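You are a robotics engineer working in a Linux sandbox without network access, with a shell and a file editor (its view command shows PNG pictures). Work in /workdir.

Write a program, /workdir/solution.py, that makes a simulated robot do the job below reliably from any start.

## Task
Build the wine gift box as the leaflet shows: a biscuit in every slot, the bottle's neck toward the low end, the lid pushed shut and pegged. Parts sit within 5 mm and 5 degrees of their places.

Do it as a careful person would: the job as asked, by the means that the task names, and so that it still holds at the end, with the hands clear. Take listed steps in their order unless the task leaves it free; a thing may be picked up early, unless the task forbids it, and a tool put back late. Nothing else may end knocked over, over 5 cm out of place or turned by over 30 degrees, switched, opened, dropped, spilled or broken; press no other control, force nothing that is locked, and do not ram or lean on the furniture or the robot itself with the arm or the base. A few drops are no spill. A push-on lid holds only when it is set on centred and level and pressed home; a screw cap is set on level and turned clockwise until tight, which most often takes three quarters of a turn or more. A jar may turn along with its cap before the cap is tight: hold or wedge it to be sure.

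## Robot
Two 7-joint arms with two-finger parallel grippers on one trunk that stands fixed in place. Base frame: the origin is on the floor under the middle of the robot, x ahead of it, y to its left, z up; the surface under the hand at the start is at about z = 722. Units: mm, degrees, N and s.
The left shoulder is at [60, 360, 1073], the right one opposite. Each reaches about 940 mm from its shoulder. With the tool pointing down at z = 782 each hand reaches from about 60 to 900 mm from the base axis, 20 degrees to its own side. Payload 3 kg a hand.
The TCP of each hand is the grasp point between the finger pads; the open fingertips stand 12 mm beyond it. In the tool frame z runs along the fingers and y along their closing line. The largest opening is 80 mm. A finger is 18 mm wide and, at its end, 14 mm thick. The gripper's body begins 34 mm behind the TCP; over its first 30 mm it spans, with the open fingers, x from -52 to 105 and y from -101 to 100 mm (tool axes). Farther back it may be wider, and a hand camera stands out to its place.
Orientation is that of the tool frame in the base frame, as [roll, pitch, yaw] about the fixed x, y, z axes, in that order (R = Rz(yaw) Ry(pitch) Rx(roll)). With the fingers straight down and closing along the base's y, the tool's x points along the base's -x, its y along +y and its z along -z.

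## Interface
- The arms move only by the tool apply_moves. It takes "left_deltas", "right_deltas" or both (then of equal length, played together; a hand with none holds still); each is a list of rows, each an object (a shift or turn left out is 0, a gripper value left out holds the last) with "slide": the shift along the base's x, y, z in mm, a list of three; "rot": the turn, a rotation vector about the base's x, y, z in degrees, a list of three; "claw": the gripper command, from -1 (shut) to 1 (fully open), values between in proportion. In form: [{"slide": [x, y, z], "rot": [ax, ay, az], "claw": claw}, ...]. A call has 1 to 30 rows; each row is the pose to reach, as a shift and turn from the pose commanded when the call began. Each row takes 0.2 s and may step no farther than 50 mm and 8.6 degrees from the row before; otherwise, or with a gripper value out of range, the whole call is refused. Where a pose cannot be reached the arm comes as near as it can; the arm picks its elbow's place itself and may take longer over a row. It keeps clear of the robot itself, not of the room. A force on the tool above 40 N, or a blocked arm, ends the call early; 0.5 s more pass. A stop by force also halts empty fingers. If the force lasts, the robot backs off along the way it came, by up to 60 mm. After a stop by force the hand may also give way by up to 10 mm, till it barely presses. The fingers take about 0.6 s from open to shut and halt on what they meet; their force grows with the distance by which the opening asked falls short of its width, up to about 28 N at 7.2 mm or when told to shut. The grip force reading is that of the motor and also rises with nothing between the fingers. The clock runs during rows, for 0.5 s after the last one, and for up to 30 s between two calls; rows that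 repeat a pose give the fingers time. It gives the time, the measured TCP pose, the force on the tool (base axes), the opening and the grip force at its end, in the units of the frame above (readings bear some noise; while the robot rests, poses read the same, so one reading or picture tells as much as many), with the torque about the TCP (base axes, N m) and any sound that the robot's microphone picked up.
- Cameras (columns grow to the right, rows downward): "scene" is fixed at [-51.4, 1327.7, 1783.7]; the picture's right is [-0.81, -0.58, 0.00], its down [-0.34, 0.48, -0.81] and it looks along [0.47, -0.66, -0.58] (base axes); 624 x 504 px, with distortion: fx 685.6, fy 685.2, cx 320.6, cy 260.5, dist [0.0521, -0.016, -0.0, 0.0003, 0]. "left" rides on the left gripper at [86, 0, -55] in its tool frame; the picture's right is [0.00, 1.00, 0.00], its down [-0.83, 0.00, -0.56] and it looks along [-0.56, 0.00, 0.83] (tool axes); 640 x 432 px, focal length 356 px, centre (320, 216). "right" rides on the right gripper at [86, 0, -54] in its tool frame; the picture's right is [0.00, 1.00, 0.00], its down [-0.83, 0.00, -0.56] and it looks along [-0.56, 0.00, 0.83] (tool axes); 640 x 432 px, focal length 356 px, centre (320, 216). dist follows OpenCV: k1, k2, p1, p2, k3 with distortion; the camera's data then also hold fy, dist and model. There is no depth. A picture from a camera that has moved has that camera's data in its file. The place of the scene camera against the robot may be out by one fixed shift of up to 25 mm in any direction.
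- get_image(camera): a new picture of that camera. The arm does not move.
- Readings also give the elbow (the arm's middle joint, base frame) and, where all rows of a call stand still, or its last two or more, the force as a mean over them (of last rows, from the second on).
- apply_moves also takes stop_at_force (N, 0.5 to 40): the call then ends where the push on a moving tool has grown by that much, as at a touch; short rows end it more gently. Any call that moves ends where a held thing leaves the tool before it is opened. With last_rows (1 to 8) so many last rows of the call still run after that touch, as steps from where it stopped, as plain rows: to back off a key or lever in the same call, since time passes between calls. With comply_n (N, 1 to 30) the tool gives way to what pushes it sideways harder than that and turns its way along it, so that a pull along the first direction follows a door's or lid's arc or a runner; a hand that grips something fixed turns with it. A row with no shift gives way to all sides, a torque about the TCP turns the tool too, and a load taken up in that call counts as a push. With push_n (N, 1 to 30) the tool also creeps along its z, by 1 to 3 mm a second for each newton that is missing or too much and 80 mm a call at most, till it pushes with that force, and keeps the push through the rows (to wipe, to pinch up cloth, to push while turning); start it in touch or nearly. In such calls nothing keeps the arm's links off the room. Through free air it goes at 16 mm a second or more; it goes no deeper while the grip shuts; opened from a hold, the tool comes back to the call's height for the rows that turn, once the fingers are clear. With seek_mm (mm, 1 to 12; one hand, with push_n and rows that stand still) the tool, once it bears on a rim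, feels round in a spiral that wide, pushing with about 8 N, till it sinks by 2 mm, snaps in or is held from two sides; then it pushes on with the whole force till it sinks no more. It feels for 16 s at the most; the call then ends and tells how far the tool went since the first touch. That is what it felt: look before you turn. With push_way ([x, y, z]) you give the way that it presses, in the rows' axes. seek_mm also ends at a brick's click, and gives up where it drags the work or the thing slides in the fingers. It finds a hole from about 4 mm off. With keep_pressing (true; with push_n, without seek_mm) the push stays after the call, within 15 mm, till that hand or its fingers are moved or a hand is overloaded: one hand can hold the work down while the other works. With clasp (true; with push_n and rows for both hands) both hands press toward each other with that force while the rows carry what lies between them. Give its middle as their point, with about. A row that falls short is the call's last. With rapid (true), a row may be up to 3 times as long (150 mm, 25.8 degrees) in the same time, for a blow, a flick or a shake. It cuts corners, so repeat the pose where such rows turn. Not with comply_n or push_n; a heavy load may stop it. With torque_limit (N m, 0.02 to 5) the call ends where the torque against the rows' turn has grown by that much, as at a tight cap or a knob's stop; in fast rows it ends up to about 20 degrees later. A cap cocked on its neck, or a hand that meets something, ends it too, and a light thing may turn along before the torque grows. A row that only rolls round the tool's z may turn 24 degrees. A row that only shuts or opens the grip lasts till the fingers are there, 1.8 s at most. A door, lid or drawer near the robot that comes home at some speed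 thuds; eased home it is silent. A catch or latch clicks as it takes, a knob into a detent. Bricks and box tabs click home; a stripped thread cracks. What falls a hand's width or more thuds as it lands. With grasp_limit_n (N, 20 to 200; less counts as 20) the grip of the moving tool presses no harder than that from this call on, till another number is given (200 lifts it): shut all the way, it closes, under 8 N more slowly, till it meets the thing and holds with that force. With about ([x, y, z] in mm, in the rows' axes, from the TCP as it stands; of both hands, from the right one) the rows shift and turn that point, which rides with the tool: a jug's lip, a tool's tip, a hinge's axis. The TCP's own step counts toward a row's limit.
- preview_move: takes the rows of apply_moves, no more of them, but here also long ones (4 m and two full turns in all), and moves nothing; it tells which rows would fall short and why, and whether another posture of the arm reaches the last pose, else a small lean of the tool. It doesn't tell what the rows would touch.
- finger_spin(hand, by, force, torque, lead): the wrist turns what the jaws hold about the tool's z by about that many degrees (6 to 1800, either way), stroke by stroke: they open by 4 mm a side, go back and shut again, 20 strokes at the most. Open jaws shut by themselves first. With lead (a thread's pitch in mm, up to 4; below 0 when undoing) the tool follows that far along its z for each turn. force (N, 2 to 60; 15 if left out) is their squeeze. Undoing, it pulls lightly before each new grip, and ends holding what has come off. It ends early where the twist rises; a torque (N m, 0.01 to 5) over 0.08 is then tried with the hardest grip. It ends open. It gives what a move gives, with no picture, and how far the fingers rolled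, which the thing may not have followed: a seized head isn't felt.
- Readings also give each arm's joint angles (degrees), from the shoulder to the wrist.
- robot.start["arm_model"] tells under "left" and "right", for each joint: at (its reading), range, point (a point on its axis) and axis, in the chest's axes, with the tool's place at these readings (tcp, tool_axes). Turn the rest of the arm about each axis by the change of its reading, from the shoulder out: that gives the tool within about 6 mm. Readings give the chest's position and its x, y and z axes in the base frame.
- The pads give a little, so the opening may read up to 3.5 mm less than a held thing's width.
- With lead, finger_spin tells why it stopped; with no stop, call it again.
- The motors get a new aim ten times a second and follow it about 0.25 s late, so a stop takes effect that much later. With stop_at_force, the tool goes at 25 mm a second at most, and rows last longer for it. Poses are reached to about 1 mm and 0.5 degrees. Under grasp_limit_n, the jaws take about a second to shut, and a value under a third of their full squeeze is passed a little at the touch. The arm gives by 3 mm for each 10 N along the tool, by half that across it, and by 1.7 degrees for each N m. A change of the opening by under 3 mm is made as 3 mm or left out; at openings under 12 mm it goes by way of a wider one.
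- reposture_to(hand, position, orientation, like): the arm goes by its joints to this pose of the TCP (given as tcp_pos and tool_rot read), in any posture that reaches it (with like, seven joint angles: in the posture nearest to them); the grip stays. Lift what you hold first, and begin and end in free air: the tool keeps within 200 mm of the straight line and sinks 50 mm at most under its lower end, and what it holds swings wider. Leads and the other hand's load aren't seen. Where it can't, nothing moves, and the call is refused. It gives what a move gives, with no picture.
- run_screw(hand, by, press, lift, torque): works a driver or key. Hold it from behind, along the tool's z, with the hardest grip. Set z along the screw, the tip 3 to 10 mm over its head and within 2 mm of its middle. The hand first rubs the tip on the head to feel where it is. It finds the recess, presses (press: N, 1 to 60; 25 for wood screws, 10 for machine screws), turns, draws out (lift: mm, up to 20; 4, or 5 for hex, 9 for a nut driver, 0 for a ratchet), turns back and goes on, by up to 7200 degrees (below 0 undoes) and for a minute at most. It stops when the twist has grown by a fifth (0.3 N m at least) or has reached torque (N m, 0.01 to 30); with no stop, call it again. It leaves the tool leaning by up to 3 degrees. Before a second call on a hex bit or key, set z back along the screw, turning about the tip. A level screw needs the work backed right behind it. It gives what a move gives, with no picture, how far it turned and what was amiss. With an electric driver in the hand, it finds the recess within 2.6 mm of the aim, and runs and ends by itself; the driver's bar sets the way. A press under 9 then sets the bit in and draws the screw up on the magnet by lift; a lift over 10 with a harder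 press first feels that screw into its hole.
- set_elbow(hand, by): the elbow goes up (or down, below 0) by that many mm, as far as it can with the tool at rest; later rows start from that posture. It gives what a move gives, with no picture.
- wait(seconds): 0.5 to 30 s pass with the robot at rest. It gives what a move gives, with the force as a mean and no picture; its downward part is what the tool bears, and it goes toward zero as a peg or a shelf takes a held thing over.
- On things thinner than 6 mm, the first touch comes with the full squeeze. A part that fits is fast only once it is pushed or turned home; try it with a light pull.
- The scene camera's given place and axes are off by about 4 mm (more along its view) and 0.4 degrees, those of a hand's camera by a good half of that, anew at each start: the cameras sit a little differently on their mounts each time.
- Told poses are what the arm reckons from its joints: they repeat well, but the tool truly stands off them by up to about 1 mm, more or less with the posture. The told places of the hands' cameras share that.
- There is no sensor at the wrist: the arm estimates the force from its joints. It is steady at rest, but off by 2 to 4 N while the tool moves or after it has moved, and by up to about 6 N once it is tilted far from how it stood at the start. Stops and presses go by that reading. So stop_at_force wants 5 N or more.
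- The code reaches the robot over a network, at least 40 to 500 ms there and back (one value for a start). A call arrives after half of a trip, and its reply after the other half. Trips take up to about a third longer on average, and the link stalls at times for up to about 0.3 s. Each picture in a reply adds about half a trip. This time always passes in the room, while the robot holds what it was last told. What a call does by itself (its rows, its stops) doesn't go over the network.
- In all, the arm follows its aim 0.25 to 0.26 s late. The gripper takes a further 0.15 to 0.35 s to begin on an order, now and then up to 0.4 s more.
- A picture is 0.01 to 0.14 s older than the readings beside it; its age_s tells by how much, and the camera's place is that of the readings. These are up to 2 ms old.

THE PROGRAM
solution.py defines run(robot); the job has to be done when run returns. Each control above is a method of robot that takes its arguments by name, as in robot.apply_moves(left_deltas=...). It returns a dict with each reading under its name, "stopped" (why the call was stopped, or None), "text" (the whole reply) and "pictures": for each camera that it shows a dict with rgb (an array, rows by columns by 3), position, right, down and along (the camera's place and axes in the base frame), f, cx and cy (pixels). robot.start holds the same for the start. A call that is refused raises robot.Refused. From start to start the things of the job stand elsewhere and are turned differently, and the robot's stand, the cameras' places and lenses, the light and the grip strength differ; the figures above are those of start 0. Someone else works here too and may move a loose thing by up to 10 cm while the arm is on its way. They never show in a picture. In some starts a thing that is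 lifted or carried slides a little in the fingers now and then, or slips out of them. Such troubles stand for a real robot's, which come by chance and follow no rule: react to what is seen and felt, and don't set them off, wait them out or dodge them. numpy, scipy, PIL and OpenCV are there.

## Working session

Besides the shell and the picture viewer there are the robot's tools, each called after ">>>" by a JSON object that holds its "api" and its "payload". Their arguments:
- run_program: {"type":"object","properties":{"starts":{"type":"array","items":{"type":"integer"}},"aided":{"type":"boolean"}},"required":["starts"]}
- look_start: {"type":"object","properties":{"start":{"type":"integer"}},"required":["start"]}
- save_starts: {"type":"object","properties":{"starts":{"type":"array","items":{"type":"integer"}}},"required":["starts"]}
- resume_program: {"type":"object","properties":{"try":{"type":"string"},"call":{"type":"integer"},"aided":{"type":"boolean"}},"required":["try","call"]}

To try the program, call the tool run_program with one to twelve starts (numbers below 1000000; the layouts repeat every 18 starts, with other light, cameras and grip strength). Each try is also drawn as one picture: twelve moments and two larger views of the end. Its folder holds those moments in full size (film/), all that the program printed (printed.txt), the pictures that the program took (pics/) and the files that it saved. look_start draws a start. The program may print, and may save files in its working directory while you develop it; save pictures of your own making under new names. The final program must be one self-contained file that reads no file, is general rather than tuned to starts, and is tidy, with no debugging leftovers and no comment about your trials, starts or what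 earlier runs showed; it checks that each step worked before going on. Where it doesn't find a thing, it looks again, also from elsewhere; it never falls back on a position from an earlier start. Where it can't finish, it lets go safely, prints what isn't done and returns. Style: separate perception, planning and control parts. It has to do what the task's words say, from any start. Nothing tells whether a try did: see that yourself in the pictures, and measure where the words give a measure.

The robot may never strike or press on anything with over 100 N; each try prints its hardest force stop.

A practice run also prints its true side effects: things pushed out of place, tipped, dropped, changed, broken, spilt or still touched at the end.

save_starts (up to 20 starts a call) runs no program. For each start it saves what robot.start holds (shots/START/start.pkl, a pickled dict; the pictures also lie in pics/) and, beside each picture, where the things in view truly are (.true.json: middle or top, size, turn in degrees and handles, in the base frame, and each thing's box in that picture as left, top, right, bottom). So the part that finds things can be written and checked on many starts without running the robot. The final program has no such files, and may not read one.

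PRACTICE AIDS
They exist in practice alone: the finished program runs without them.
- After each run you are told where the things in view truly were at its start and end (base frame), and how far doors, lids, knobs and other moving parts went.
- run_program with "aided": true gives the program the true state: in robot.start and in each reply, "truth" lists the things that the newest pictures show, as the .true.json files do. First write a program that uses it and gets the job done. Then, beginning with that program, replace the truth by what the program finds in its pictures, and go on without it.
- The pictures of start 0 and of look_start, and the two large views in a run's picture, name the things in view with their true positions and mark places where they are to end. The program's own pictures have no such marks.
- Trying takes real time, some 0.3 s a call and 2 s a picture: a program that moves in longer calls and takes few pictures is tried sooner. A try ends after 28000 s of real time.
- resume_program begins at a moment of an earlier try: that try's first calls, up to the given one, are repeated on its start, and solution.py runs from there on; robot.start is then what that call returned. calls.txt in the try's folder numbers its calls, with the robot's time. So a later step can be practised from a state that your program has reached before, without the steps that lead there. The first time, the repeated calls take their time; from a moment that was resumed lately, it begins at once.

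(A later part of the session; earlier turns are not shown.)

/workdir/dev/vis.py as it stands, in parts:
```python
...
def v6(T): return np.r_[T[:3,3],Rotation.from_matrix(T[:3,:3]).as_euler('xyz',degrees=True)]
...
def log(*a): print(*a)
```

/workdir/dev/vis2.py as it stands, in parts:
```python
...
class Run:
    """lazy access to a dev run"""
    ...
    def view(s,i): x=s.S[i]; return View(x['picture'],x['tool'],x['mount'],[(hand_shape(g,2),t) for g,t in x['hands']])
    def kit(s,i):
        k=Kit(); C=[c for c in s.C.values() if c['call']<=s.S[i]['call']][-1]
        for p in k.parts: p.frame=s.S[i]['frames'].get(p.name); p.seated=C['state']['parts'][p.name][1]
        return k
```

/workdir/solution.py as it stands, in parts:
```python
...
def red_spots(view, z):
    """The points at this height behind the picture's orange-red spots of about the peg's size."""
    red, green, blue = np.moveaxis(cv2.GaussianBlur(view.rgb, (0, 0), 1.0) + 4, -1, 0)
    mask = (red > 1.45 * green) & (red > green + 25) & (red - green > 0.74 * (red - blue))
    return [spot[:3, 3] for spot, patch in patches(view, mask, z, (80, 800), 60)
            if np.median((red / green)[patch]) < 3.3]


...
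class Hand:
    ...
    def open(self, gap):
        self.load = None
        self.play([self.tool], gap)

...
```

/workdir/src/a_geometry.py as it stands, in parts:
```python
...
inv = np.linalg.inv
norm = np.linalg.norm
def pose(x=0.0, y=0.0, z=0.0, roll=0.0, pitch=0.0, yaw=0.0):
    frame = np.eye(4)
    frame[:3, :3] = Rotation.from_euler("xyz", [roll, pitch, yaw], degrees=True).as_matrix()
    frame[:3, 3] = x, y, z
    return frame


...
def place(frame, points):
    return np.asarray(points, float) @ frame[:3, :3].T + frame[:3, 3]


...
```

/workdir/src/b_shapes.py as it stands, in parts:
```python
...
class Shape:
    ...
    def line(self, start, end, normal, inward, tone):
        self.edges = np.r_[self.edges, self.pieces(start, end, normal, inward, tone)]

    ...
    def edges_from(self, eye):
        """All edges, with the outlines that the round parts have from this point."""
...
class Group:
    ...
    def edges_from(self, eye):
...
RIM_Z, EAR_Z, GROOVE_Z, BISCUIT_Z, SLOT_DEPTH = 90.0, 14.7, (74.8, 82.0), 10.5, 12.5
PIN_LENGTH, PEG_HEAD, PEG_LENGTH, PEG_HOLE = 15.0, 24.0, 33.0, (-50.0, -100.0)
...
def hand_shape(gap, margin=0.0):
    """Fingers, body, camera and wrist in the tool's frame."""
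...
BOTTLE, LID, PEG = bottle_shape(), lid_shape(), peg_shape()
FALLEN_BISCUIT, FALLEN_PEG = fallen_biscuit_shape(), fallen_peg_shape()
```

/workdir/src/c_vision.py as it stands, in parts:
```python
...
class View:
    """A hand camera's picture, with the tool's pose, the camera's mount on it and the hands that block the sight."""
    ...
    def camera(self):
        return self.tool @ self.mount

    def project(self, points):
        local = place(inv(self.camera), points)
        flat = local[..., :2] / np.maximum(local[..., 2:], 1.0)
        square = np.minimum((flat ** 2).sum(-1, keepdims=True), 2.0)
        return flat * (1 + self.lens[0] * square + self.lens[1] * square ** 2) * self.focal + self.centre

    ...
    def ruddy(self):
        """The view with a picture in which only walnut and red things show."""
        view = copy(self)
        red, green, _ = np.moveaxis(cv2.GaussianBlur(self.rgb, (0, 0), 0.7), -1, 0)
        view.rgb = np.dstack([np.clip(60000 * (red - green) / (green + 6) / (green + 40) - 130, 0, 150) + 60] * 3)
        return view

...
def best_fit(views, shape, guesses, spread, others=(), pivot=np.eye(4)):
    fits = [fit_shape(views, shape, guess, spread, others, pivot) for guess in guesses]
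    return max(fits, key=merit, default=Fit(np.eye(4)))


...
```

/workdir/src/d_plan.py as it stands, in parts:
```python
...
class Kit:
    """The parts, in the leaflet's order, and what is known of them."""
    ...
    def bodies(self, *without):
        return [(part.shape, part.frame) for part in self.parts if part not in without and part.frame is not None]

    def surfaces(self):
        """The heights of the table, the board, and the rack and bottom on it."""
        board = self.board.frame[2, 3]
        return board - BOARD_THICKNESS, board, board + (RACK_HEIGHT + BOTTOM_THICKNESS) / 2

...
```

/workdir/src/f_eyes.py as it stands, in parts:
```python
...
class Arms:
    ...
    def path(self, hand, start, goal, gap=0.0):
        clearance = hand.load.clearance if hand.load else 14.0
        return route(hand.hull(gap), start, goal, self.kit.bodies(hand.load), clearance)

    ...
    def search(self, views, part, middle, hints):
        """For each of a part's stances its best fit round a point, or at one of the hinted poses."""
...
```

```bash
cd /workdir; cat src/g_fitting.py
```

```text
# ======================================================================================
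# Control: fitting a held part
# ======================================================================================

HOVER, PAST_GATE = 5.0, 5.0
EAR_SLIDE = [(-2.5, 1.7, 6), (0.7, 1.7, 6), (2.5, -1.7, 6), (4, 0.3, 5), (7, 0, 0)]     # depth, shift aside, tilt
DODGES = [(0, 0), *((0.27 * np.sqrt(k) * np.cos(2.4 * k), 0.27 * np.sqrt(k) * np.sin(2.4 * k)) for k in range(24))]


class Insertion:
    """Takes the part in a hand to its place and lowers it in, past each rim or slot, measuring as it goes."""

    def __init__(self, arms, hand, where):
        self.arms, self.kit, self.hand, self.part, self.where = arms, arms.kit, hand, hand.load, where
        self.anchor = None      # the base's pose, as seen from over the place
        self.watched = False    # whether the right camera looks on
        self.sight = None       # that camera's pose in the base's frame
        self.smooth = True      # whether the part went all the way down

    def run(self):
        """Returns whether the part is seen in its place afterwards."""
        if self.where.gates:
            self.approach()
            for gate in self.where.gates:
                self.pass_gate(gate)
            self.let_go()
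        else:
            self.set_down()
        seen = self.see_result()
        for _ in range(2):
            if seen and self.part in self.kit.yokes and self.kit.heights(self.part, self.where).max() > 4:
                self.press_down()
                seen = self.see_result()
        self.arms.retire(self.arms.right)
        return seen and self.smooth and self.kit.in_place(self.part, self.where)

    def tool_at(self, rise, dodge=(0, 0)):
        dodged = pose(*dodge, yaw=self.where.swing * dodge[0])
        return self.kit.target(self.part, self.where, rise) @ dodged @ inv(self.hand.hold)

    def lowest(self):
        """The height over its place down to which the hand can take the part."""
        points = place(self.tool_at(0), hand_shape(self.part.letting_go).hull())
        return max(self.where.release, 1 - headroom(points, self.kit.bodies(self.part), -1.5))

    def set_down(self):
        """Lowers the part by feel onto a surface."""
        self.arms.travel(self.hand, self.tool_at(self.part.clearance))
        self.hand.touch(self.tool_at(-3), 20, 8)
        self.let_go()

    def let_go(self):
        self.hand.open(self.part.letting_go)
        self.part.frame = self.kit.target(self.part, self.where)
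        if self.part.fallen:
            self.hand.move(self.hand.tool @ pose(z=-22), speed=40)
        self.hand.rise(50 + self.where.release)

    @property
    def blind(self):
        """Whether the held part hides its place from the hand's own camera."""
        return self.hand.load is self.kit.bottle

    def approach(self):
        """Brings the part over its place, which is looked for anew if it has been moved."""
        arms, base = self.arms, self.where.base
        for _ in range(3):
            arms.travel(self.hand, self.tool_at(self.where.gates[0] + self.part.clearance))
            if self.blind or arms.recognise(base, arms.look(self.hand)):
                self.anchor = base.frame
                if self.where.watched:
                    self.post_watch()
                if self.part in self.kit.sides:
                    self.sight_along()
                if not self.blind or self.sight is not None:
                    return
            arms.find(base)
        raise Mishap(f"the place of the {self.part.name} is not seen")

    def post_watch(self):
        """Points the right camera at the face of the part."""
        target = self.kit.target(self.part, self.where, self.where.gates[0] / 2 + 10)[:3, 3]
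        across = heading(self.hand.tool @ DOWN)
        bearing = min((wrapped(across + turn) for turn in (-90, 90)), key=lambda angle: abs(angle - 55))
        bearing += np.clip(55 - bearing, -12, 55)
        self.watched = any(self.arms.face(self.arms.right, target, bearing + turn, 24, distance)
                           for distance in (290, 340) for turn in (0, -15))
        self.watch()

    def sight_along(self):
        """Measures how a long part is turned about the tool's axis, which the hand's own camera sees best."""
        hand, part, pads = self.hand, self.part, inv(self.hand.hold)
        view = self.arms.look(hand)
        fit = fit_shape([view], part.shape, part.frame, (0, 1, 0, 0, 0, 0.8), self.kit.bodies(part), pads)
        log("   sighted", offset(hand.actual, fit.frame @ pads), f"{fit.matched:.0f}/{fit.visible}")  #D
        if fit.good(0.4):
            hand.hold = pose(yaw=np.clip(offset(hand.actual, fit.frame @ pads)[5], -0.5, 0.5)) @ hand.hold

    def pass_gate(self, gate):
        """Tries the measured aim and then small dodges round it; from the last gate the part goes on down."""
        for dodge in DODGES:
            self.aim(gate + HOVER, dodge)
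            if self.lowest() > gate - PAST_GATE:
                raise Mishap(f"the {self.part.name} has slid too far in the fingers")
            if self.gets_past(gate, dodge) and (gate != self.where.gates[-1] or self.gets_home(dodge)):
                return
        raise Mishap(f"the {self.part.name} does not go in")

    def shift_to(self, goal):
        """Goes up first, or down last and by feel."""
        hand = self.hand
        sinking = hand.tool[2, 3] > goal[2, 3] + 1.5
        level = (hand.tool if sinking else goal)[2, 3]
        hand.move(at_height(hand.tool, level), at_height(goal, level), speed=30, turn=15, rest=1)
        if sinking:
            hand.touch(goal, 25, 8)

    def aim(self, rise, dodge):
        self.shift_to(self.tool_at(rise, dodge))
        for _ in range(3):
            self.watch()
            miss = difference(self.hand.tool, self.tool_at(rise, dodge))
            log("   miss", miss)  #D
            self.shift_to(self.tool_at(rise, dodge))
            if norm(miss) < 3:
                break

    def gets_past(self, gate, dodge):
        """A part that is caught either stops the hand or turns between the fingers."""
        if self.part in self.kit.yokes and gate < RIM_Z:
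            short = self.slide_ears_in(gate, dodge)
        else:
            short = self.hand.touch(self.tool_at(gate - PAST_GATE, dodge), 12, 8)
        at = offset(self.kit.target(self.part, self.where, gate), self.part.frame)  #D
        if short < 2.5 and self.watched:
            self.watch()
        through = short < 2.5 and self.kit.heights(self.part, self.where).max() < gate - 2
        log("   attempt", self.part.name.replace(" ", "_"), gate, int(through), *at.round(2), round(short, 1), *(self.kit.heights(self.part, self.where) - gate).round(1), *np.round(dodge, 2), *np.round([(lambda f, n: f[1] - n[1])(*self.kit.walls(self.where.frame[0, 3], 90))] if self.kit.sides[1].seated else [0], 2))  #D
        return through

    def slide_ears_in(self, gate, dodge):
        """Dips one edge of a yoke's ears into the grooves and slides it along till the other edge drops in, too."""
        def tool_at(depth, aside, tilt):
            ears = self.kit.target(self.part, self.where, gate - depth) @ pose(dodge[0], dodge[1] + aside, EAR_Z, tilt)
            return ears @ pose(z=-EAR_Z) @ inv(self.hand.hold)

        self.hand.move(tool_at(*EAR_SLIDE[0]), speed=20, turn=12, rest=1)
        *via, goal = (tool_at(*stage) for stage in EAR_SLIDE[1:])
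        return self.hand.touch(goal, 4, 13, via)

    def gets_home(self, dodge):
        goal = self.tool_at(self.lowest() or -1.5, np.add(dodge, (0, self.where.snug)))
        short = self.hand.touch(goal, 15, 8)
        log("   short", round(short, 1), "lowest", round(self.lowest(), 1))  #D
        self.smooth = short < 4.5
        return self.smooth or not self.watched

    def press_down(self):
        """Presses the shut fingers on the higher horn of a yoke that has jammed in its grooves."""
        kit, hand = self.kit, self.hand
        horn = 35 * np.sign(np.subtract(*kit.heights(self.part, self.where)))
        goal = kit.target(self.part, self.where) @ tool_pose(horn, 0, LOWEST_IN_BOX)
        goal = min((goal, goal @ pose(yaw=180)), key=lambda tool: norm(difference(hand.tool, tool)))
        hand.move(at_height(goal, hand.tool[2, 3]), speed=60, gap=0, rest=3)
        hand.touch(goal, 25, 10)
        hand.rise(50 + self.where.release)
        hand.open(self.part.letting_go)

    def see_base(self):
        """Measures what the part is put on; returns the pictures, the right camera's last."""
        arms, base = self.arms, self.where.base
        views = [arms.look(arms.left)]
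        self.kit.relocate(base, self.anchor)
        if not self.blind and not arms.refit(base, views, (1.5, 1.5, 0.5, 0, 0, 0.5), 0.6):
            arms.refit(base, views, (5, 5, 1.5, 0, 0, 2), 0.7)
            self.anchor = base.frame
        if self.watched:
            view = arms.look(arms.right)
            if self.sight is not None:
                view.mount = inv(view.tool) @ base.frame @ self.sight
            if (self.sight is not None and arms.register(view, base, 1.2)) or arms.register(view, base, 3.5):
                self.sight = inv(base.frame) @ view.camera
                views.append(view)
        return views

    def watch(self):
        """Measures the held part against its place. Between the pads it may slide and turn, but not move aside."""
        kit, hand, part, base = self.kit, self.hand, self.part, self.where.base
        views, others, pads = self.see_base(), kit.bodies(part), inv(hand.hold)
        if part in (*kit.ends, *kit.yokes):
            self.arms.refit_sides(views)
        if len(views) == 1:
            fit = fit_shape(views, part.shape, part.frame, (1.5, 0, 1, 0, 0.5, 0), others, pads)
        else:
            pitches = () if part is kit.peg else (0, -8, 8, -16, 16)    # too little of it shows for a wide search
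            turned = [hand.actual @ pose(pitch=pitch) @ hand.hold for pitch in pitches]
            fit = track(views, part.shape, part.frame, (3, 0, 3, 0, 4, 0), turned, (12, 0, 14, 0, 5, 0), others, pads)
        log("   held", offset(hand.actual, fit.frame @ pads), f"{fit.matched:.0f}/{fit.visible}"); truth(part.name.split()[-1])  #D
        if fit.good(0.4):
            part.frame, hand.hold = fit.frame, inv(hand.actual) @ fit.frame
        fit = fit_shape(views[1:], part.shape, part.frame, (1.5, 1, 1.5, 0, 0, 0), others, inv(hand.hold))
        if fit.good(0.6):
            aside = offset(hand.actual, fit.frame @ inv(hand.hold))[1]
            log("   aside", round(aside, 2))  #D
            kit.relocate(base, moved(base.frame, -aside * hand.actual[:3, 1]))

    def see_result(self):
        """Measures where the part has come to rest; returns whether it is seen there."""
        kit, part = self.kit, self.part
        views = self.see_base() if self.where.gates else [self.arms.look(self.hand)]
        goal = kit.target(part, self.where)
        spread = np.array([4, 3, 4, 2, 2, 2 * (part is not kit.peg)])
        jammed = [goal @ pose(z=9, pitch=pitch) for pitch in (-5, 0, 5) if part in kit.yokes]
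        fit = track(views, part.shape, goal, 0.4 * spread, [goal, *jammed], 1.5 * spread, kit.bodies(part))
        show("seated " + part.name, fit, goal); truth(part.name.split()[-1])  #D
        part.frame = fit.frame if fit.good(0.4, 6) else goal
        return fit.good(0.4, 6)


class LidFeed:
    """Feeds the lid in the right hand into the sides' grooves, while the left hand backs the sides."""

    def __init__(self, arms, hand, where):
        self.arms, self.kit, self.hand, self.where = arms, arms.kit, hand, where

    def lid_at(self, depth, dodge=(0, 0)):
        """The lid's pose with its front edge this far past the sides' ends."""
        far, near = self.kit.walls(HALF_LENGTH, GROOVE_Z[0])
        x = max(far[0], near[0]) + LID_HALF_LENGTH - depth
        return self.kit.bottom.frame @ pose(x, (far[1] + near[1]) / 2 + dodge[0], GROOVE_Z[0] + 0.6 + dodge[1])

    def run(self):
        """Returns whether the lid is seen in its grooves afterwards."""
        arms, hand, lid = self.arms, self.hand, self.kit.lid
        arms.travel(hand, self.lid_at(-20) @ inv(hand.hold))
        for _ in range(4):
            self.aim()
            arms.brace(-1)
            fed = any(self.enter(dodge) for dodge in DODGES[:9]) and self.slide(LID_STARTED) < 18
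            if not fed:
                self.slide(-8)
            arms.unbrace()
            if fed:
                arms.retire(arms.left)
                hand.open(lid.opening)
                hand.rise(50)
                arms.retire(hand)
                arms.see_lid()
                return self.kit.in_place(lid, self.where)
        self.slide(-30)
        raise Mishap("the lid does not go into its grooves")

    def aim(self):
        hand = self.hand
        for _ in range(3):
            self.arms.see_lid()
            hand.hold = inv(hand.actual) @ self.kit.lid.frame
            goal = self.lid_at(-8) @ inv(hand.hold)
            miss = difference(hand.tool, goal)
            log("   miss", miss)  #D
            hand.move(goal, speed=20, turn=5, rest=2)
            if norm(miss) < 2.5:
                break

    def enter(self, dodge):
        """One try at the mouth of the grooves; the lid is drawn back if it meets anything."""
        hand, front = self.hand, -LID_HALF_LENGTH * X
        outward = self.kit.bottom.frame[:3, 0]
        hand.steer(place(hand.hold, front), place(self.lid_at(-2, dodge), front))
        outside = hand.tool
        log("   lid attempt", place(inv(self.lid_at(0)) @ self.kit.lid.frame, front) - front, offset(self.lid_at(0), self.kit.lid.frame)[3:])  #D
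        if hand.touch(moved(outside, -14 * outward), 10, 8) < 3:
            return True
        hand.move(moved(outside, 3 * outward), speed=30, rest=2)
        return False

    def slide(self, depth):
        """Slides the lid bit by bit, giving way to the grooves each time; returns how far it stays from this depth."""
        hand, lid = self.hand, self.kit.lid
        for _ in range(8):
            rest = offset(lid.frame, self.lid_at(depth))[0]
            if abs(rest) < 3:
                break
            hand.touch(moved(hand.eased, np.clip(rest, -27, 27) * self.kit.bottom.frame[:3, 0]), 25, 12)
        return abs(offset(lid.frame, self.lid_at(depth))[0])
```

```bash
cd /workdir; cat dev/vis2.py; cat dev/build.py; cat dev/x_drop.py; ls runs | tail -30; nproc; free -g
```

```text
"""all sources + a Kit rebuilt from a stored picture"""
import sys,pickle,glob,time
for f in sorted(glob.glob('/workdir/src/*.py')): exec(compile(open(f).read(),f,'exec'))
_t=open('/workdir/dev/vis.py').read(); exec(_t[_t.index('np.set_print'):])
def show(what,fit,ref=None): print('  fit',what,v6(fit.frame),f'{fit.matched:.0f}/{fit.visible}')
def truth(*a): pass
def kit_of(run,i):
    V,S=views(run); k=Kit(); C=[c for c in checks(run).values() if c['call']<=S[i]['call']][-1]
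    for p in k.parts: p.frame=S[i]['frames'].get(p.name); p.seated=C['state']['parts'][p.name][1]
    return k,V,S
def true_of(S,i,name): return [(t['centre'],t['yaw'],t['tilt']) for t in S[i]['truth'] or [] if name in t['name']]
class Run:
    """lazy access to a dev run"""
    def __init__(s,run): s.S=pickle.load(open(f'/workdir/runs/{run}/shots.pkl','rb')); s.C=checks(run); s.L=open(f'/workdir/runs/{run}/log.txt').read().splitlines()
    def view(s,i): x=s.S[i]; return View(x['picture'],x['tool'],x['mount'],[(hand_shape(g,2),t) for g,t in x['hands']])
    def kit(s,i):
        k=Kit(); C=[c for c in s.C.values() if c['call']<=s.S[i]['call']][-1]
        for p in k.parts: p.frame=s.S[i]['frames'].get(p.name); p.seated=C['state']['parts'][p.name][1]
        return k
"""build.py [final] | build.py [resume RUN LABEL] [stop LABEL] [extra FILE]"""
import sys,glob,re,pickle
a=sys.argv[1:]
src=''.join(open(f).read() for f in sorted(glob.glob('/workdir/src/*.py')))
if 'final' in a:
    src=''.join(l for l in src.splitlines(True) if not l.rstrip().endswith('#D')); src=re.sub(r'\bsay\(','print(',src)
else:
    res=None
    if 'resume' in a:
        run,label=a[a.index('resume')+1:][:2]; d=glob.glob(f'/workdir/runs/{run}*')[0]
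        res=[c for c in pickle.load(open(d+'/checks.pkl','rb')) if c['label']==label][0]; res['arm_model']=None; print('resume',d.split('/')[-1],'call',res['call'])
    src+='\n'+open('/workdir/dev/debug.py').read()+f"\nRESUME={res!r}\nSTOP={(a[a.index('stop')+1] if 'stop' in a else None)!r}\n"
    src+="_run=run\n"
    if 'extra' in a: src+=open(a[a.index('extra')+1]).read()
    src+="def run(robot): dev_run(robot,_run)\n"
open('/workdir/solution.py','w').write(src); compile(src,'solution.py','exec'); print(len(src.splitlines()),'lines')
import zlib as _z
_PLAN = {}
_jinit = Job.__init__
def _init(job, robot):
    global STOP
    rng = np.random.default_rng(_z.crc32(np.asarray(robot.start['pictures']['left']['rgb']).tobytes()))
    names, STOP = _GROUPS[rng.integers(len(_GROUPS))]
    for n in names: _PLAN.setdefault(n, []).append(round(rng.uniform(*_WHEN), 1))
    say('plan', _PLAN); _jinit(job, robot)
Job.__init__ = _init
_play = Hand.play
_close = Hand.close_on
def _close_on(h, part, grip):
    r = _close(h, part, grip)
    h.left_s = _PLAN[part.name].pop(0) if r and _PLAN.get(part.name) and not getattr(h, 'just', None) is part else None
    h.just = None
    return r
Hand.close_on = _close_on
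def _dplay(h, frames, gap=None, **o):
    p = h.load
    if p and getattr(h, 'left_s', None) is not None and not o:
        k = max(int(h.left_s / 0.2), 0)
        if k < len(frames):
            h.left_s = None; h.just = p
            rows = h.rows(frames[:k + 4]); rows[k]['claw'] = (p.width + 5) / 40 - 1
            h.note(h.robot.apply_moves(**{h.name + '_deltas': rows})); h.tool = h.actual
            log('   DROP', p.name, v6(p.frame))
            return _play(h, [h.tool], 0.0)
        h.left_s -= 0.2 * len(frames) + 0.5
    return _play(h, frames, gap, **o)
Hand.play = _dplay
_WHEN=(1.0,5)
_GROUPS=[(['near side','tall end','bottle','peg'],None),(['far side','body yoke','lid','peg'],None),(['low end','neck yoke','bottle','peg'],None),(['neck yoke','lid','peg'],None)]
045_start91
046_start91
047_start91
048_start124
048_start125
048_start126
048_start127
048_start128
048_start129
048_start130
048_start131
048_start132
048_start133
048_start134
048_start135
049_start91
050_start40
050_start41
050_start42
050_start43
050_start44
050_start45
051_start46
051_start47
051_start48
051_start49
051_start50
051_start51
051_start52
051_start53
2
               total        used        free      shared  buff/cache   available
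Mem:               3           0           2           0           1           3
Swap:              0           0           0
```

```bash
cd /workdir
cat > /tmp/t1.py <<'E'
exec(open('/workdir/dev/vis2.py').read())
for run,idx in (('051_start53',(151,152)),('051_start48',(149,150))):
    R=Run(run); k=R.kit(idx[0]); V=[R.view(i) for i in idx]
    print(run,[ (t['name'],t['centre'],t['yaw'],t['tilt']) for t in (R.S[idx[0]].get('truth') or []) if 'peg' in t['name']])
    print('peg thought',v6(k.peg.frame), 'box', v6(k.bottom.frame))
    for v in V: print([ (z,np.round(red_spots(v,z),0).tolist()) for z in (760,850)])
    L=[l for l in R.L if 'peg' in l]
    print('\n'.join(L[-25:]))
E
python3 /tmp/t1.py 2>&1 | cut -c1-220
```

```text
051_start53 []
peg thought [757.09 115.67 862.59   0.     0.    -6.56] box [777.71 189.72 751.88   0.    -0.   -90.06]
[(760, [[767.0, 99.0, 760.0]]), (850, [[736.0, 115.0, 850.0]])]
[(760, [[771.0, 139.0, 760.0]]), (850, [[736.0, 112.0, 850.0]])]
>> plan {'body yoke': [5.1], 'neck yoke': [4.7], 'peg': [7.1]}
   fit peg [681.   347.11 734.27   0.     0.     0.  ] 33/41
   fit peg lying [679.72 344.3  759.02  -0.    -0.    60.82] 24/42
grip peg [678.44 348.59 767.95   0.   -25.   -30.  ] [774.61  54.22 851.36  -0.   -25.    -0.06]
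   fit peg [-0.38 -0.18  0.04  0.   -0.   -0.  ] 23/24
   DROP peg [756.99 115.48 862.49   0.09   0.2   -6.46]
>> Trying again: the peg slipped out of the fingers.
   fit peg [736.1  114.07 817.75  -0.    -0.    -0.  ] 18/38
   fit peg lying [742.05 112.92 841.03   0.    -0.   168.53] 27/39
grip peg [742.05 112.92 856.63  -0.     0.   -11.47] [722.69 327.44 865.98 -63.28 -89.71 -26.67]
   fit peg [-0.27 -0.11  0.08  0.    0.    0.03] 12/20
   fit peg [716.19 278.19 839.28   0.    -0.    -0.  ] 15/40
   fit peg lying [722.78 280.14 849.56  -0.    -0.    30.47] 20/44
   fit peg [0. 0. 0. 0. 0. 0.] 0/0
   fit peg lying [0. 0. 0. 0. 0. 0.] 0/0
>> Stopped: the peg was not found. Not done: peg, last_check.
051_start48 []
peg thought [746.09  95.51 855.42   0.     0.    -0.2 ] box [778.38 190.3  751.84   0.    -0.   -90.25]
[(760, []), (850, [[724.0, 113.0, 850.0]])]
[(760, []), (850, [[723.0, 113.0, 850.0]])]
>> plan {'neck yoke': [5.8], 'lid': [5.9], 'peg': [6.9]}
   fit peg [594.9  289.08 733.95  -0.     0.     0.  ] 36/41
   fit peg lying [591.52 289.04 758.78   0.    -0.    -1.66] 19/44
grip peg [594.9  289.08 764.95  -0.     0.     0.  ] [777.78  54.8  848.64  -0.    -0.    -0.25]
   fit peg [ 0.03  0.13 -0.24  0.    0.    0.  ] 22/22
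   DROP peg [745.69  96.31 855.82   0.2   -0.1   -0.2 ]
>> Trying again: the peg slipped out of the fingers.
   fit peg [719.95 108.53 830.41   0.    -0.     0.  ] 15/40
   fit peg lying [719.   111.42 863.12   0.     0.   -83.57] 21/43
   fit peg [0. 0. 0. 0. 0. 0.] 0/0
   fit peg lying [0. 0. 0. 0. 0. 0.] 0/0
   fit peg [0. 0. 0. 0. 0. 0.] 0/0
   fit peg lying [0. 0. 0. 0. 0. 0.] 0/0
   fit peg [0. 0. 0. 0. 0. 0.] 0/0
   fit peg lying [0. 0. 0. 0. 0. 0.] 0/0
   fit peg [0. 0. 0. 0. 0. 0.] 0/0
   fit peg lying [0. 0. 0. 0. 0. 0.] 0/0
>> Stopped: the peg was not found. Not done: peg, last_check.
```

```bash
cd /workdir; cat dev/debug.py | head -90; cat dev/mm2.py; grep -l "peg lying" runs/*/log.txt | wc -l; grep -l "DROP peg\|peg slipped" runs/*/log.txt runs/*/printed.txt
```

```text
# ---- development harness
import pickle as _pk, time as _time, os as _os
np.set_printoptions(suppress=True, precision=2, linewidth=220)
_S = dict(calls=0, shots=[], quiet=False, t0=_time.time(), checks=[])
import warnings as _w; _w.filterwarnings("ignore", message="Gimbal")
def v6(T): return np.r_[T[:3, 3], Rotation.from_matrix(T[:3, :3]).as_euler('xyz', degrees=True)]
def log(*a):
    with open('log.txt', 'a') as f: print(*a, file=f)
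def say(*a):
    log('>>', *a); print(*a)
def trace(h, rows, options):
    r = h.reading; n = h.name; last = rows[-1]
    extra = {k: v for k, v in r.items() if 'sound' in k or 'since' in k}
    log(f"#{_S['calls']} t{r['time']} {n[0]} n{len(rows)}", np.array(last.get('slide', [])), np.array(last.get('rot', [])), rows[0].get('claw', ''), options or '', '->', np.array(r[n + '_tcp_pos']), 'lag', difference(h.tool, h.actual)[:3].round(1), np.array(r[n + '_tool_rot']),
        'F', np.array(r[n + '_wrist_force']), 'T', np.array(r[n + '_torque']), 'gap', r[n + '_finger_gap'], r[n + '_finger_force'], 'q4,7', r[n + '_joint angles'][3], r[n + '_joint angles'][6], r['stopped'] or '', extra or '')
    if r['stopped'] or 'seek_mm' in options: log('   TEXT', ' | '.join(l for l in r['text'].splitlines() if not l.startswith(('left_', 'right_', 'chest', 'time'))))
def keep(arms, h, picture):
    log(f"#{_S['calls']} picture {len(_S['shots'])}", h.name)
    _S['shots'].append(dict(picture=picture, tool=h.actual, cmd=h.tool, mount=h.mount, gap=h.gap, hands=[(x.gap,x.actual) for x in (arms.left,arms.right)], frames={p.name:p.frame for p in arms.kit.parts}, hand=h.name, call=_S['calls'], truth=_S.get('truth')))
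def truth(*names):
    T = [t for t in _S.get('truth') or [] if any(n in t['name'] or (n.isdigit() and 'biscuit' in t['name']) for n in names)]
    if T: log('   truth', *[(*[int(c) for c in t['centre']], int(t['yaw']), t['tilt']) for t in T])
def show(what, fit, ref=None):
    log('   fit', what, v6(fit.frame) if ref is None else offset(ref, fit.frame), f'{fit.matched:.0f}/{fit.visible}')
class _Counted:
    def __init__(s, robot): s._r = robot
    def __getattr__(s, k):
        v = getattr(s._r, k)
        if k in ('start', 'Refused') or not callable(v): return v
        def call(*a, **kw):
            _S['calls'] += 1
            r = v(*a, **kw)
            if k == 'preview_move' and 'short' in r['text']: log('   preview', r['text'][:130])
            if k == 'get_image':
                _S['truth'] = r.get('truth')
                if len(_S['shots']) == 0: log('keys', list(r))
            return r
        return call
def checkpoint(job, label):
    _S['checks'].append(dict(label=label, call=_S['calls'], state=job_state(job)))
    _pk.dump(_S['checks'], open('checks.pkl', 'wb')); log(f"== {label} at call {_S['calls']} t={job.left.reading['time']} real {_time.time() - _S['t0']:.0f}")
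def job_state(job):
    return dict(mounts={h.name: h.mount.tolist() for h in (job.left, job.right)}, parts={p.name: (None if p.frame is None else p.frame.tolist(), p.seated) for p in job.kit.parts})
def restore(job, state):
    for h in (job.left, job.right): h.mount = np.array(state['mounts'][h.name])
    for p in job.kit.parts:
        if p.name in state['parts']:
            f, p.seated = state['parts'][p.name]; p.frame = None if f is None else np.array(f)
class _Stop(BaseException): pass
_steps = Job.steps
def _dev_steps(job):
    st = [(l.replace(' ', '_'), f) for l, f in _steps(job)]
    if RESUME:
        restore(job, RESUME['state']); st = st[[s[0] for s in st].index(RESUME['label']) + 1:]
    def wrap(l, f):
        def g():
            f(); checkpoint(job, l)
            if l == STOP: raise _Stop
        return g
    return [(l, wrap(l, f)) for l, f in st]
Job.steps = _dev_steps
def dev_run(robot, body):
    if RESUME:
        _S['calls'] = RESUME['call']
        r = robot.wait(seconds=0.5); st = dict(r); st['arm_model'] = RESUME['arm_model']
        st['pictures'] = {n: robot.get_image(camera=n)['pictures'][n] for n in ('left', 'right')}
        _S['calls'] += 3
    c = _Counted(robot)
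    if RESUME: c.start = st
    try: body(c)
    except _Stop: pass
    except Exception:
        import traceback; say(traceback.format_exc()[-900:])
    finally:
        _pk.dump(_S['shots'], open('shots.pkl', 'wb')); print('real', round(_time.time() - _S['t0']), 'calls', _S['calls'], 'pictures', len(_S['shots']))
"""mm2.py RUN:idx ... -> /tmp/m.png (3 columns, 0.75 scale)"""
import sys,pickle,cv2,numpy as np
ims=[];C={}
for a in sys.argv[1:]:
    r,i=a.split(':')
    if r not in C: C[r]=pickle.load(open(f'/workdir/runs/{r}/shots.pkl','rb'))
    im=cv2.resize(C[r][int(i)]['picture']['rgb'],None,fx=.75,fy=.75,interpolation=cv2.INTER_AREA); cv2.putText(im,a,(4,14),0,.5,(0,255,0)); ims.append(im)
while len(ims)%3: ims.append(ims[0]*0)
cv2.imwrite('/tmp/m.png',np.vstack([np.hstack(ims[i:i+3]) for i in range(0,len(ims),3)])[...,::-1])
59
runs/030_start62/log.txt
runs/030_start63/log.txt
runs/030_start64/log.txt
runs/030_start65/log.txt
runs/030_start66/log.txt
runs/030_start67/log.txt
runs/030_start69/log.txt
runs/051_start48/log.txt
runs/051_start52/log.txt
runs/051_start53/log.txt
runs/030_start62/printed.txt
runs/030_start63/printed.txt
runs/030_start64/printed.txt
runs/030_start65/printed.txt
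runs/030_start66/printed.txt
runs/030_start67/printed.txt
runs/030_start69/printed.txt
runs/051_start48/printed.txt
runs/051_start52/printed.txt
runs/051_start53/printed.txt
```

```bash
cd /workdir; cat > /tmp/pegset.py <<'E'
exec(open('/workdir/dev/vis2.py').read())
import re,os
out=[]
for f in sorted(glob.glob('/workdir/runs/*/log.txt')):
    run=f.split('/')[-2]
    L=open(f).read().splitlines()
    hits=[i for i,l in enumerate(L) if l.startswith('   fit peg lying')]
    if not hits or not os.path.exists(f.replace('log.txt','shots.pkl')): continue
    try: R=Run(run)
    except Exception as e: print(run,e); continue
    for h in hits:
        pics=[int(m.group(1)) for l in L[:h] for m in [re.search(r'picture (\d+) left',l)] if m][-2:]
        if ' 0/0' in L[h] and ' 0/0' in L[h-1]: continue
        dropped=any('peg slipped' in l for l in L[:h])
        tr=[(t['centre'],t['yaw'],t['tilt']) for t in (R.S[pics[-1]].get('truth') or []) if 'peg' in t['name']]
        k=Kit()
        C=[c for c in R.C.values() if c['call']<=R.S[pics[-1]]['call']]
        for p in k.parts:
            p.frame=R.S[pics[-1]]['frames'].get(p.name)
            p.seated=C[-1]['state']['parts'][p.name][1] if C else False
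        S=[dict(R.S[i]) for i in pics]
        for s in S: s['mount']=R.S[pics[-1]]['mount']
        out.append(dict(run=run,pics=pics,S=S,dropped=dropped,truth=tr,log=(L[h-1],L[h]),frames={p.name:(p.frame,p.seated) for p in k.parts}))
pickle.dump(out,open('/tmp/pegset.pkl','wb')); print(len(out), sum(o['dropped'] for o in out))
for o in out:
    if o['dropped']: print(o['run'],o['pics'],o['truth'],o['log'][0][10:],o['log'][1][10:])
E
python3 /tmp/pegset.py 2>&1 | cut -c1-250
```

```text
71 12
030_start62 [158, 159] [([567.0, 125.0, 750.0], -17.0, 0)]  [566.49 124.31 734.38  -0.     0.    -0.  ] doubt [0.14 0.07 0.24 0.   0.   0.  ] 35/42  lying [ 564.8   123.31  759.64   -0.      0.   -150.9 ] doubt [0.29 0.12 0.44 0.   0.   0.67] 22/44
030_start63 [147, 148] [([626.0, 122.0, 750.0], 6.0, 0)]  [627.19 121.68 734.05  -0.    -0.    -0.  ] doubt [0.2  0.1  0.43 0.   0.   0.  ] 35/41  lying [636.16 124.91 742.01  -0.    -0.   -86.29] doubt [0.25 0.39 0.78 0.   0.   1.  ] 18/22
030_start64 [147, 148] [([575.0, 131.0, 750.0], -133.0, 0)]  [574.71 131.23 734.57   0.     0.     0.  ] doubt [0.14 0.06 0.24 0.   0.   0.  ] 36/42  lying [572.9  132.22 759.66  -0.     0.   151.96] doubt [0.29 0.13 0.47 0.   0.   0.73] 23/44
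030_start65 [159, 160] [([641.0, 141.0, 766.0], 151.0, 0)]  [640.68 141.05 751.18   0.     0.     0.  ] doubt [0.12 0.1  0.37 0.   0.   0.  ] 28/36  lying [ 644.66  147.23  758.14   -0.      0.   -121.93] doubt [0.28 0.17 0.64 0.   0.   0.82] 18/44
030_start66 [149, 150] [([595.0, 289.0, 750.0], -47.0, 0)]  [595.32 288.86 734.08  -0.     0.     0.  ] doubt [0.13 0.07 0.24 0.   0.   0.  ] 36/42  lying [592.81 287.1  758.83   0.     0.    36.28] doubt [0.26 0.12 0.37 0.   0.   1.03] 19/42
030_start67 [147, 148] [([611.0, 72.0, 750.0], -29.0, 0)]  [610.98  72.4  734.49   0.    -0.     0.  ] doubt [0.18 0.09 0.33 0.   0.   0.  ] 35/41  lying [608.91  72.07 758.22  -0.     0.    18.69] doubt [0.25 0.15 0.52 0.   0.   0.89] 21/42
030_start69 [169, 170] [([619.0, 262.0, 750.0], 11.0, 0)]  [619.44 262.06 734.22  -0.     0.    -0.  ] doubt [0.13 0.07 0.28 0.   0.   0.  ] 38/42  lying [617.15 260.57 758.74  -0.    -0.    34.9 ] doubt [0.24 0.16 0.44 0.   0.   0.85] 22/42
051_start48 [149, 150] []  [719.95 108.53 830.41   0.    -0.     0.  ] 15/40  lying [719.   111.42 863.12   0.     0.   -83.57] 21/43
051_start52 [150, 151] []  [755.47  51.85 832.49   0.     0.    -0.  ] 16/40  lying [766.89  57.81 839.74   0.    -0.   118.35] 38/43
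051_start52 [153, 154] []  [723.03 312.82 840.81  -0.     0.     0.  ] 41/42  lying [730.82 324.05 849.46   0.    -0.   178.63] 17/43
051_start53 [151, 152] []  [736.1  114.07 817.75  -0.    -0.    -0.  ] 18/38  lying [742.05 112.92 841.03   0.    -0.   168.53] 27/39
051_start53 [154, 155] []  [716.19 278.19 839.28   0.    -0.    -0.  ] 15/40  lying [722.78 280.14 849.56  -0.    -0.    30.47] 20/44
```

```bash
cd /workdir; cat > /tmp/t2.py <<'E'
exec(open('/workdir/dev/vis2.py').read())
D=pickle.load(open('/tmp/pegset.pkl','rb'))
def mk(o):
    k=Kit()
    for p in k.parts: p.frame,p.seated=o['frames'][p.name]
    V=[View(x['picture'],x['tool'],x['mount'],[(hand_shape(g,2),t) for g,t in x['hands']]) for x in o['S']]
    return k,V
def pf(views,fitviews,middle,surfaces,others):
    def heads(height):
        return [spot for z in surfaces for view in views for spot in red_spots(view, z + height) if norm(spot[:2] - middle[:2]) < 60]
    standing = [pose(*(spot - PEG_HEAD * Z)) for spot in heads(PEG_HEAD)]
    lying = [pose(*spot, yaw=yaw) for spot in heads(FALLEN_PEG.foot) for yaw in range(0, 360, 30)]
    return (best_fit(fitviews, PEG, standing, (5, 5, 4, 0, 0, 0), others), best_fit(fitviews, FALLEN_PEG, lying, (5, 5, 2, 0, 0, 18), others))
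sel=[o for o in D if o['dropped'] and o['run'].startswith('051')]+[o for o in D if not o['dropped']][::6]
for o in sel:
    k,V=mk(o); others=k.bodies(k.peg)
    mid=np.array([float(x) for x in o['log'][0].split('[')[1].split(']')[0].split()[:3]])
    surf=list(k.surfaces())+([k.bottom.frame[2,3]+RIM_Z,k.bottom.frame[2,3]+GROOVE_Z[0]+6] if o['dropped'] else [])
    print(o['run'],o['pics'],o['truth'])
    for name,fv in (('rgb',V),('ruddy',[v.ruddy() for v in V]),('both',V+[v.ruddy() for v in V])):
        t=time.time(); a,b=pf(V,fv,mid,surf,others)
        print('  ',name,v6(a.frame)[:3].round(1),f'{a.matched:.0f}/{a.visible}',v6(b.frame)[[0,1,2,5]].round(1),f'{b.matched:.0f}/{b.visible}',f'{time.time()-t:.0f}s')
E
python3 /tmp/t2.py 2>&1 | cut -c1-200
```

```text
051_start48 [149, 150] []
   rgb [720.  108.5 830.4] 15/40 [724.9 108.9 849.3 102.3] 42/44 4s
   ruddy [714.5 111.2 837.8] 11/40 [724.9 108.8 849.4 102.5] 32/44 4s
   both [714.5 111.2 837.8] 27/80 [724.9 108.8 849.3 102.3] 72/88 7s
051_start52 [150, 151] []
   rgb [755.5  51.9 832.5] 16/40 [766.9  57.8 839.7 118.3] 38/43 5s
   ruddy [749.6  48.2 839.1] 8/40 [766.2  58.1 840.2 116.9] 26/43 5s
   both [754.5  51.3 829.2] 21/80 [766.4  58.  839.7 117. ] 69/86 8s
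051_start52 [153, 154] []
   rgb [723.  312.8 840.8] 41/42 [734.7 312.1 840.  -91.3] 19/35 5s
   ruddy [722.9 312.4 841.1] 21/42 [ 735.6  328.9  840.  -162.6] 10/28 6s
   both [723.1 312.8 840.8] 59/84 [734.6 312.1 840.1 -91.1] 27/70 8s
051_start53 [151, 152] []
   rgb [738.1 114.1 833.4] 13/41 [742.  112.9 841.  168.5] 27/39 5s
   ruddy [737.  114.6 833.5] 8/40 [742.3 112.6 841.3 167.6] 24/39 5s
   both [732.2 118.5 843.4] 21/84 [742.1 112.7 841.2 167.6] 53/78 9s
051_start53 [154, 155] []
   rgb [723.4 280.3 833.6] 24/40 [731.7 276.5 840.7 -92.4] 19/33 4s
   ruddy [723.4 280.3 833.8] 20/40 [ 723.4  280.3  849.9 -141.8] 15/44 4s
   both [723.3 280.2 834. ] 42/80 [722.9 279.5 849.7  32.3] 38/88 7s
028_start50 [12, 13] [([596.0, 241.0, 750.0], 77.0, 0)]
   rgb [595.8 241.6 734.3] 37/41 [ 594.6  240.6  758.5 -135.3] 22/44 6s
   ruddy [595.7 241.5 735. ] 24/41 [ 594.3  240.6  758.8 -145.1] 16/44 6s
   both [595.8 241.6 734.8] 58/82 [593.9 240.9 757.5  32.2] 38/84 10s
029_start56 [11, 12] [([883.0, 151.0, 750.0], 0.0, 0)]
   rgb [883.3 151.4 733.6] 39/43 [887.3 147.4 741.9 137.4] 21/42 5s
   ruddy [883.3 151.3 733.2] 28/43 [880.  152.7 759.  -22.4] 18/41 5s
   both [883.3 151.4 733.4] 68/86 [880.7 151.8 758.2 -10.8] 41/82 9s
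030_start62 [12, 13] [([567.0, 125.0, 750.0], -17.0, 0)]
   rgb [566.6 125.2 733.9] 32/41 [564.8 126.5 759.6 149.1] 23/44 5s
   ruddy [566.6 125.2 735.1] 22/41 [563.6 126.5 759.9 -21.7] 19/44 8s
   both [566.6 125.2 735. ] 53/82 [564.6 126.6 760.3 149.5] 42/88 16s
030_start68 [12, 13] [([596.0, 241.0, 750.0], 77.0, 0)]
   rgb [596.1 240.9 733.2] 36/41 [ 594.5  240.   757.9 -149.9] 18/44 6s
   ruddy [595.9 240.7 733.4] 24/41 [ 594.7  240.3  757.6 -150. ] 18/44 6s
   both [596.1 240.9 733.2] 60/82 [ 594.5  240.1  757.8 -150.4] 37/88 10s
031_start74 [11, 12] [([883.0, 151.0, 750.0], 0.0, 0)]
   rgb [883.2 150.8 733.9] 35/43 [886.3 146.3 741.6 115.5] 22/42 5s
   ruddy [883.4 150.6 733.3] 25/43 [880.7 152.2 758.2 -21.8] 18/41 6s
   both [883.3 150.8 733.7] 62/86 [880.8 152.3 758.5 -23.2] 39/84 12s
031_start80 [12, 13] [([567.0, 125.0, 750.0], -17.0, 0)]
   rgb [567.2 125.9 734.2] 36/41 [565.6 127.1 758.5 146.6] 22/44 7s
   ruddy [567.1 125.9 734.4] 25/41 [565.5 127.  758.8 145.6] 17/44 6s
   both [567.1 125.9 734.3] 61/82 [565.5 127.  758.6 146.5] 39/88 10s
038_start83 [12, 13] [([571.0, 189.0, 750.0], 152.0, 0)]
   rgb [570.9 188.7 734.2] 37/41 [ 569.3  188.   758.5 -150. ] 25/44 5s
   ruddy [570.8 188.6 734.6] 24/41 [ 569.8  187.8  758.8 -143. ] 21/44 5s
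   both [570.8 188.7 734.3] 61/82 [ 569.4  188.   758.6 -151. ] 41/88 9s
038_start89 [12, 13] [([681.0, 347.0, 750.0], 170.0, 0)]
   rgb [681.  347.1 734.2] 37/41 [ 680.1  345.4  759.2 -119.7] 24/44 5s
   ruddy [680.5 346.6 735.8] 21/41 [ 679.7  345.8  759.2 -137.1] 18/44 5s
   both [681.  347.1 734.7] 53/82 [ 680.1  345.5  759.1 -121.8] 38/88 14s
050_start43 [12, 13] []
   rgb [559.7 193.5 722.5] 36/40 [558.8 193.3 742.   91.5] 22/44 5s
   ruddy [559.  193.1 723.8] 20/40 [558.9 193.  742.7  29.9] 15/42 6s
   both [559.6 193.5 722.5] 52/80 [558.4 194.1 742.6 -65.8] 34/86 10s
051_start49 [12, 13] []
   rgb [609.6  71.6 733.8] 34/41 [606.7  71.1 758.5  12.8] 24/42 5s
   ruddy [609.7  71.6 734.1] 23/41 [606.6  70.9 758.3  13.5] 18/42 5s
   both [609.5  71.6 734.3] 52/82 [606.6  70.9 758.5  13.4] 42/84 12s
```

```bash
cd /workdir; cat > /tmp/t3.py <<'E'
exec(open('/workdir/dev/vis2.py').read())
R=Run('051_start53')
ims=[]
for i,T,sh in ((151,pose(742.05,112.92,841.03,yaw=168.53),FALLEN_PEG),(152,pose(742.05,112.92,841.03,yaw=168.53),FALLEN_PEG),(153,pose(742.05,112.92,841.03,yaw=168.53),FALLEN_PEG),(154,pose(723.4,280.3,833.6),PEG),(155,pose(723.4,280.3,833.6),PEG)):
    v=R.view(i); c=v.project(T[:3,3]+ (12*Z if sh is PEG else 0)); 
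    im=np.clip(v.rgb*1.5,0,255).astype(np.uint8)
    M=np.array([[3,0,190-3*c[0]],[0,3,190-3*c[1]]]); im=cv2.warpAffine(im,M,(380,380),flags=cv2.INTER_CUBIC)
    e=sh.edges_from(place(inv(T),v.camera[:3,3]))
    for r in e:
        p=v.project(place(T,r[:6].reshape(2,3)))*3+M[:,2]
        cv2.line(im,tuple(p[0].round().astype(int).tolist()),tuple(p[1].round().astype(int).tolist()),(0,255,0),1)
    ims.append(im)
ims.append(ims[0]*0)
cv2.imwrite('/tmp/m.png',np.vstack([np.hstack(ims[:3]),np.hstack(ims[3:])])[...,::-1])
E
python3 /tmp/t3.py; grep -n "picture 153" -B8 -A22 runs/051_start53/log.txt | cut -c1-230
```

```text
927-   fit peg [736.1  114.07 817.75  -0.    -0.    -0.  ] 18/38
928-   fit peg lying [742.05 112.92 841.03   0.    -0.   168.53] 27/39
929-   preview left hand would fall short: row 4, 5 (row 4: joint 5, 7 at its end (1 is at the shoulder); short by 17.0 mm and 13.0 degrees; anot
930-   preview left hand would fall short: row 4, 5 (row 4: joint 5, 7 at its end (1 is at the shoulder); short by 6.0 mm and 9.0 degrees; anothe
931-   preview left hand would fall short: row 4, 5 (row 4: joint 5, 7 at its end (1 is at the shoulder); short by 17.0 mm and 13.0 degrees; anot
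932-   preview left hand would fall short: row 4, 5 (row 4: joint 5, 7 at its end (1 is at the shoulder); short by 6.0 mm and 9.0 degrees; anothe
933-grip peg [742.05 112.92 856.63  -0.     0.   -11.47] [722.69 327.44 865.98 -63.28 -89.71 -26.67]
934-#575 t1041.2 l n10 [-14.48  -3.74 -36.8 ] [ -0.17   1.01 -42.15] -0.255  -> [743.  112.9 891.1] lag [ 1.  -0.  -0.5] [-180.     0.2  168.6] F [-0.9  0.5  0.6] T [ 0.13 -0.27  0.09] gap 29.4 0.0 q4,7 81.5 18.7  
935:#576 picture 153 left
936-   fingers [ 0.34  4.   -0.29  4.  ]
937-   fit peg [-0.27 -0.11  0.08  0.    0.    0.03] 12/20
938-#577 t1042.3 l n2 [  0.14   0.05 -18.92] [-0.   -0.    0.03]   -> [742.5 113.1 872.5] lag [ 0.2  0.1 -0.2] [-180.     0.1  168.7] F [-0.6  0.8  0.4] T [ 0.03 -0.34 -0.06] gap 29.4 0.1 q4,7 81.7 18.9  
939-#578 t1044.1 l n6 [ -0.  -0. -16.] [0. 0. 0.]  {'stop_at_force': 12} -> [742.8 112.6 856.8] lag [ 0.5 -0.4  0.1] [-180.     0.2  168.6] F [ 0.1 -0.6  0. ] T [ 0.26 -0.24  0.04] gap 29.4 0.1 q4,7 81.6 19.1  
940-#579 t1045.1 l n2 [-0. -0. -3.] [-0. -0.  0.]  {'stop_at_force': 8} -> [742.6 112.9 854.1] lag [ 0.3 -0.1  0.4] [-180.     0.2  168.6] F [ 0.4 -0.3  1.3] T [ 0.15 -0.29  0.04] gap 29.4 0.1 q4,7 81.6 19.1  
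941-#580 t1046.1 l n2 [0.   0.   0.38] [0. 0. 0.]   -> [742.5 112.9 854.2] lag [ 0.2 -0.1  0.1] [-180.     0.1  168.7] F [ 0.5 -0.3  0.2] T [ 0.17 -0.3   0.04] gap 29.4 0.0 q4,7 81.6 19.1  
942-#581 t1047.4 l n1 [0. 0. 0.] [0. 0. 0.] -1.0  -> [742.6 113.  854.3] lag [0.3 0.  0.2] [-180.     0.1  168.7] F [ 0.8 -0.1  0.5] T [ 0.21 -0.24  0.03] gap 14.6 38.2 q4,7 81.6 19.1  
943-#582 t1048.4 l n2 [0. 0. 0.] [0. 0. 0.]   -> [742.6 113.  854.3] lag [0.3 0.  0.2] [-180.     0.1  168.7] F [ 0.8 -0.1  0.4] T [ 0.21 -0.24  0.03] gap 14.6 38.0 q4,7 81.6 19.1  
944-#583 t1050.2 l n6 [ 0.  0. 25.] [0. 0. 0.]   -> [742.6 113.1 879.1] lag [0.3 0.1 0. ] [-180.     0.1  168.7] F [-1.1  1.1  0.6] T [-0.05 -0.25 -0.13] gap 14.6 38.5 q4,7 81.7 18.7  
945-#584 t1057.3 l n30 [-17.88 193.58  74.51] [-67.9  -55.33 -55.3 ]   -> [724.  306.6 953.6] lag [-0.5  0.  -0. ] [-141.6   81.4  133.6] F [ 3.  -3.8 -2.2] T [-0.05 -0.37 -0.06] gap 14.6 38.3 q4,7 98.7 -96.4  
946-#585 t1060.5 l n13 [ -1.7   18.44 -73.39] [-6.47 -5.27 -5.27]   -> [723.3 325.3 879.8] lag [ 0.5  0.3 -0.4] [ -54.6   89.5 -144.7] F [ 4.  -3.   0.7] T [ 0.17 -0.41 -0.08] gap 14.6 38.4 q4,7 85.1 -115.3  
947-#586 t1062.9 l n7 [ -0.08   0.04 -17.  ] [ 0.07 -0.   -0.  ]  {'stop_at_force': 8} -> [723.1 324.7 866.9] lag [ 0.4 -0.3 -0. ] [ -53.8   89.5 -143.9] F [ 4.8 -1.6 -1. ] T [-0.07 -0.41 -0.17] gap 14.6 37.9 q4,7 83.9 -118.0 stop
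948-   TEXT left joints allow a turn about the tool's z of: [100.0, -250.0] | stopped in row 7 (left hand): the force on the tool changed by as much as was asked; the commanded pose now lies on the row's line, as far along as the 
949-#587 t1064.1 l n1 [0. 0. 0.] [0. 0. 0.] -0.355  -> [723.1 324.7 866.9] lag [ 0.4 -0.3 -0. ] [ -53.8   89.5 -143.9] F [ 4.8 -1.6 -1.9] T [-0.06 -0.42 -0.17] gap 25.5 0.1 q4,7 83.9 -118.0  
950-#588 t1065.7 l n5 [-0.02 22.   -0.02] [0. 0. 0.]   -> [722.9 347.  866.2] lag [ 0.2 -0.  -0.7] [ -53.6   89.5 -143.8] F [ 4.6 -4.1 -2.8] T [-0.21 -0.37 -0.41] gap 25.5 0.0 q4,7 81.7 -117.7  
951-#589 t1067.6 l n7 [ 0.  0. 50.] [0. 0. 0.]   -> [722.2 347.2 916.4] lag [-0.5  0.2 -0.5] [ -54.5   89.5 -144.6] F [ 5.2 -2.5 -3.4] T [-0.16 -0.58 -0.33] gap 25.5 0.0 q4,7 86.0 -115.1  
952-#591 t1072.7 l n19 [  8.35 -34.59  20.44] [74.33 68.9  64.12] 1.0  -> [730.9 312.3 936.7] lag [-0.1 -0.1 -0.6] [-179.9   -4.   176.1] F [0.1 0.  0.5] T [ 0.07 -0.18 -0.05] gap 79.8 0.1 q4,7 92.7 5.4  
953-#592 picture 154 left
954-#594 t1076.0 l n11 [-9.24  0.28  0.37] [ 1.84 -4.82 49.96] 1.0  -> [722.3 312.9 937.4] lag [ 0.5  0.2 -0.3] [-179.9    0.9 -134.2] F [-0.3  1.   1.6] T [ 0.   -0.26 -0.17] gap 79.8 0.1 q4,7 100.2 52.7  
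955-#595 picture 155 left
956-   fit peg [716.19 278.19 839.28   0.    -0.    -0.  ] 15/40
957-   fit peg lying [722.78 280.14 849.56  -0.    -0.    30.47] 20/44
```

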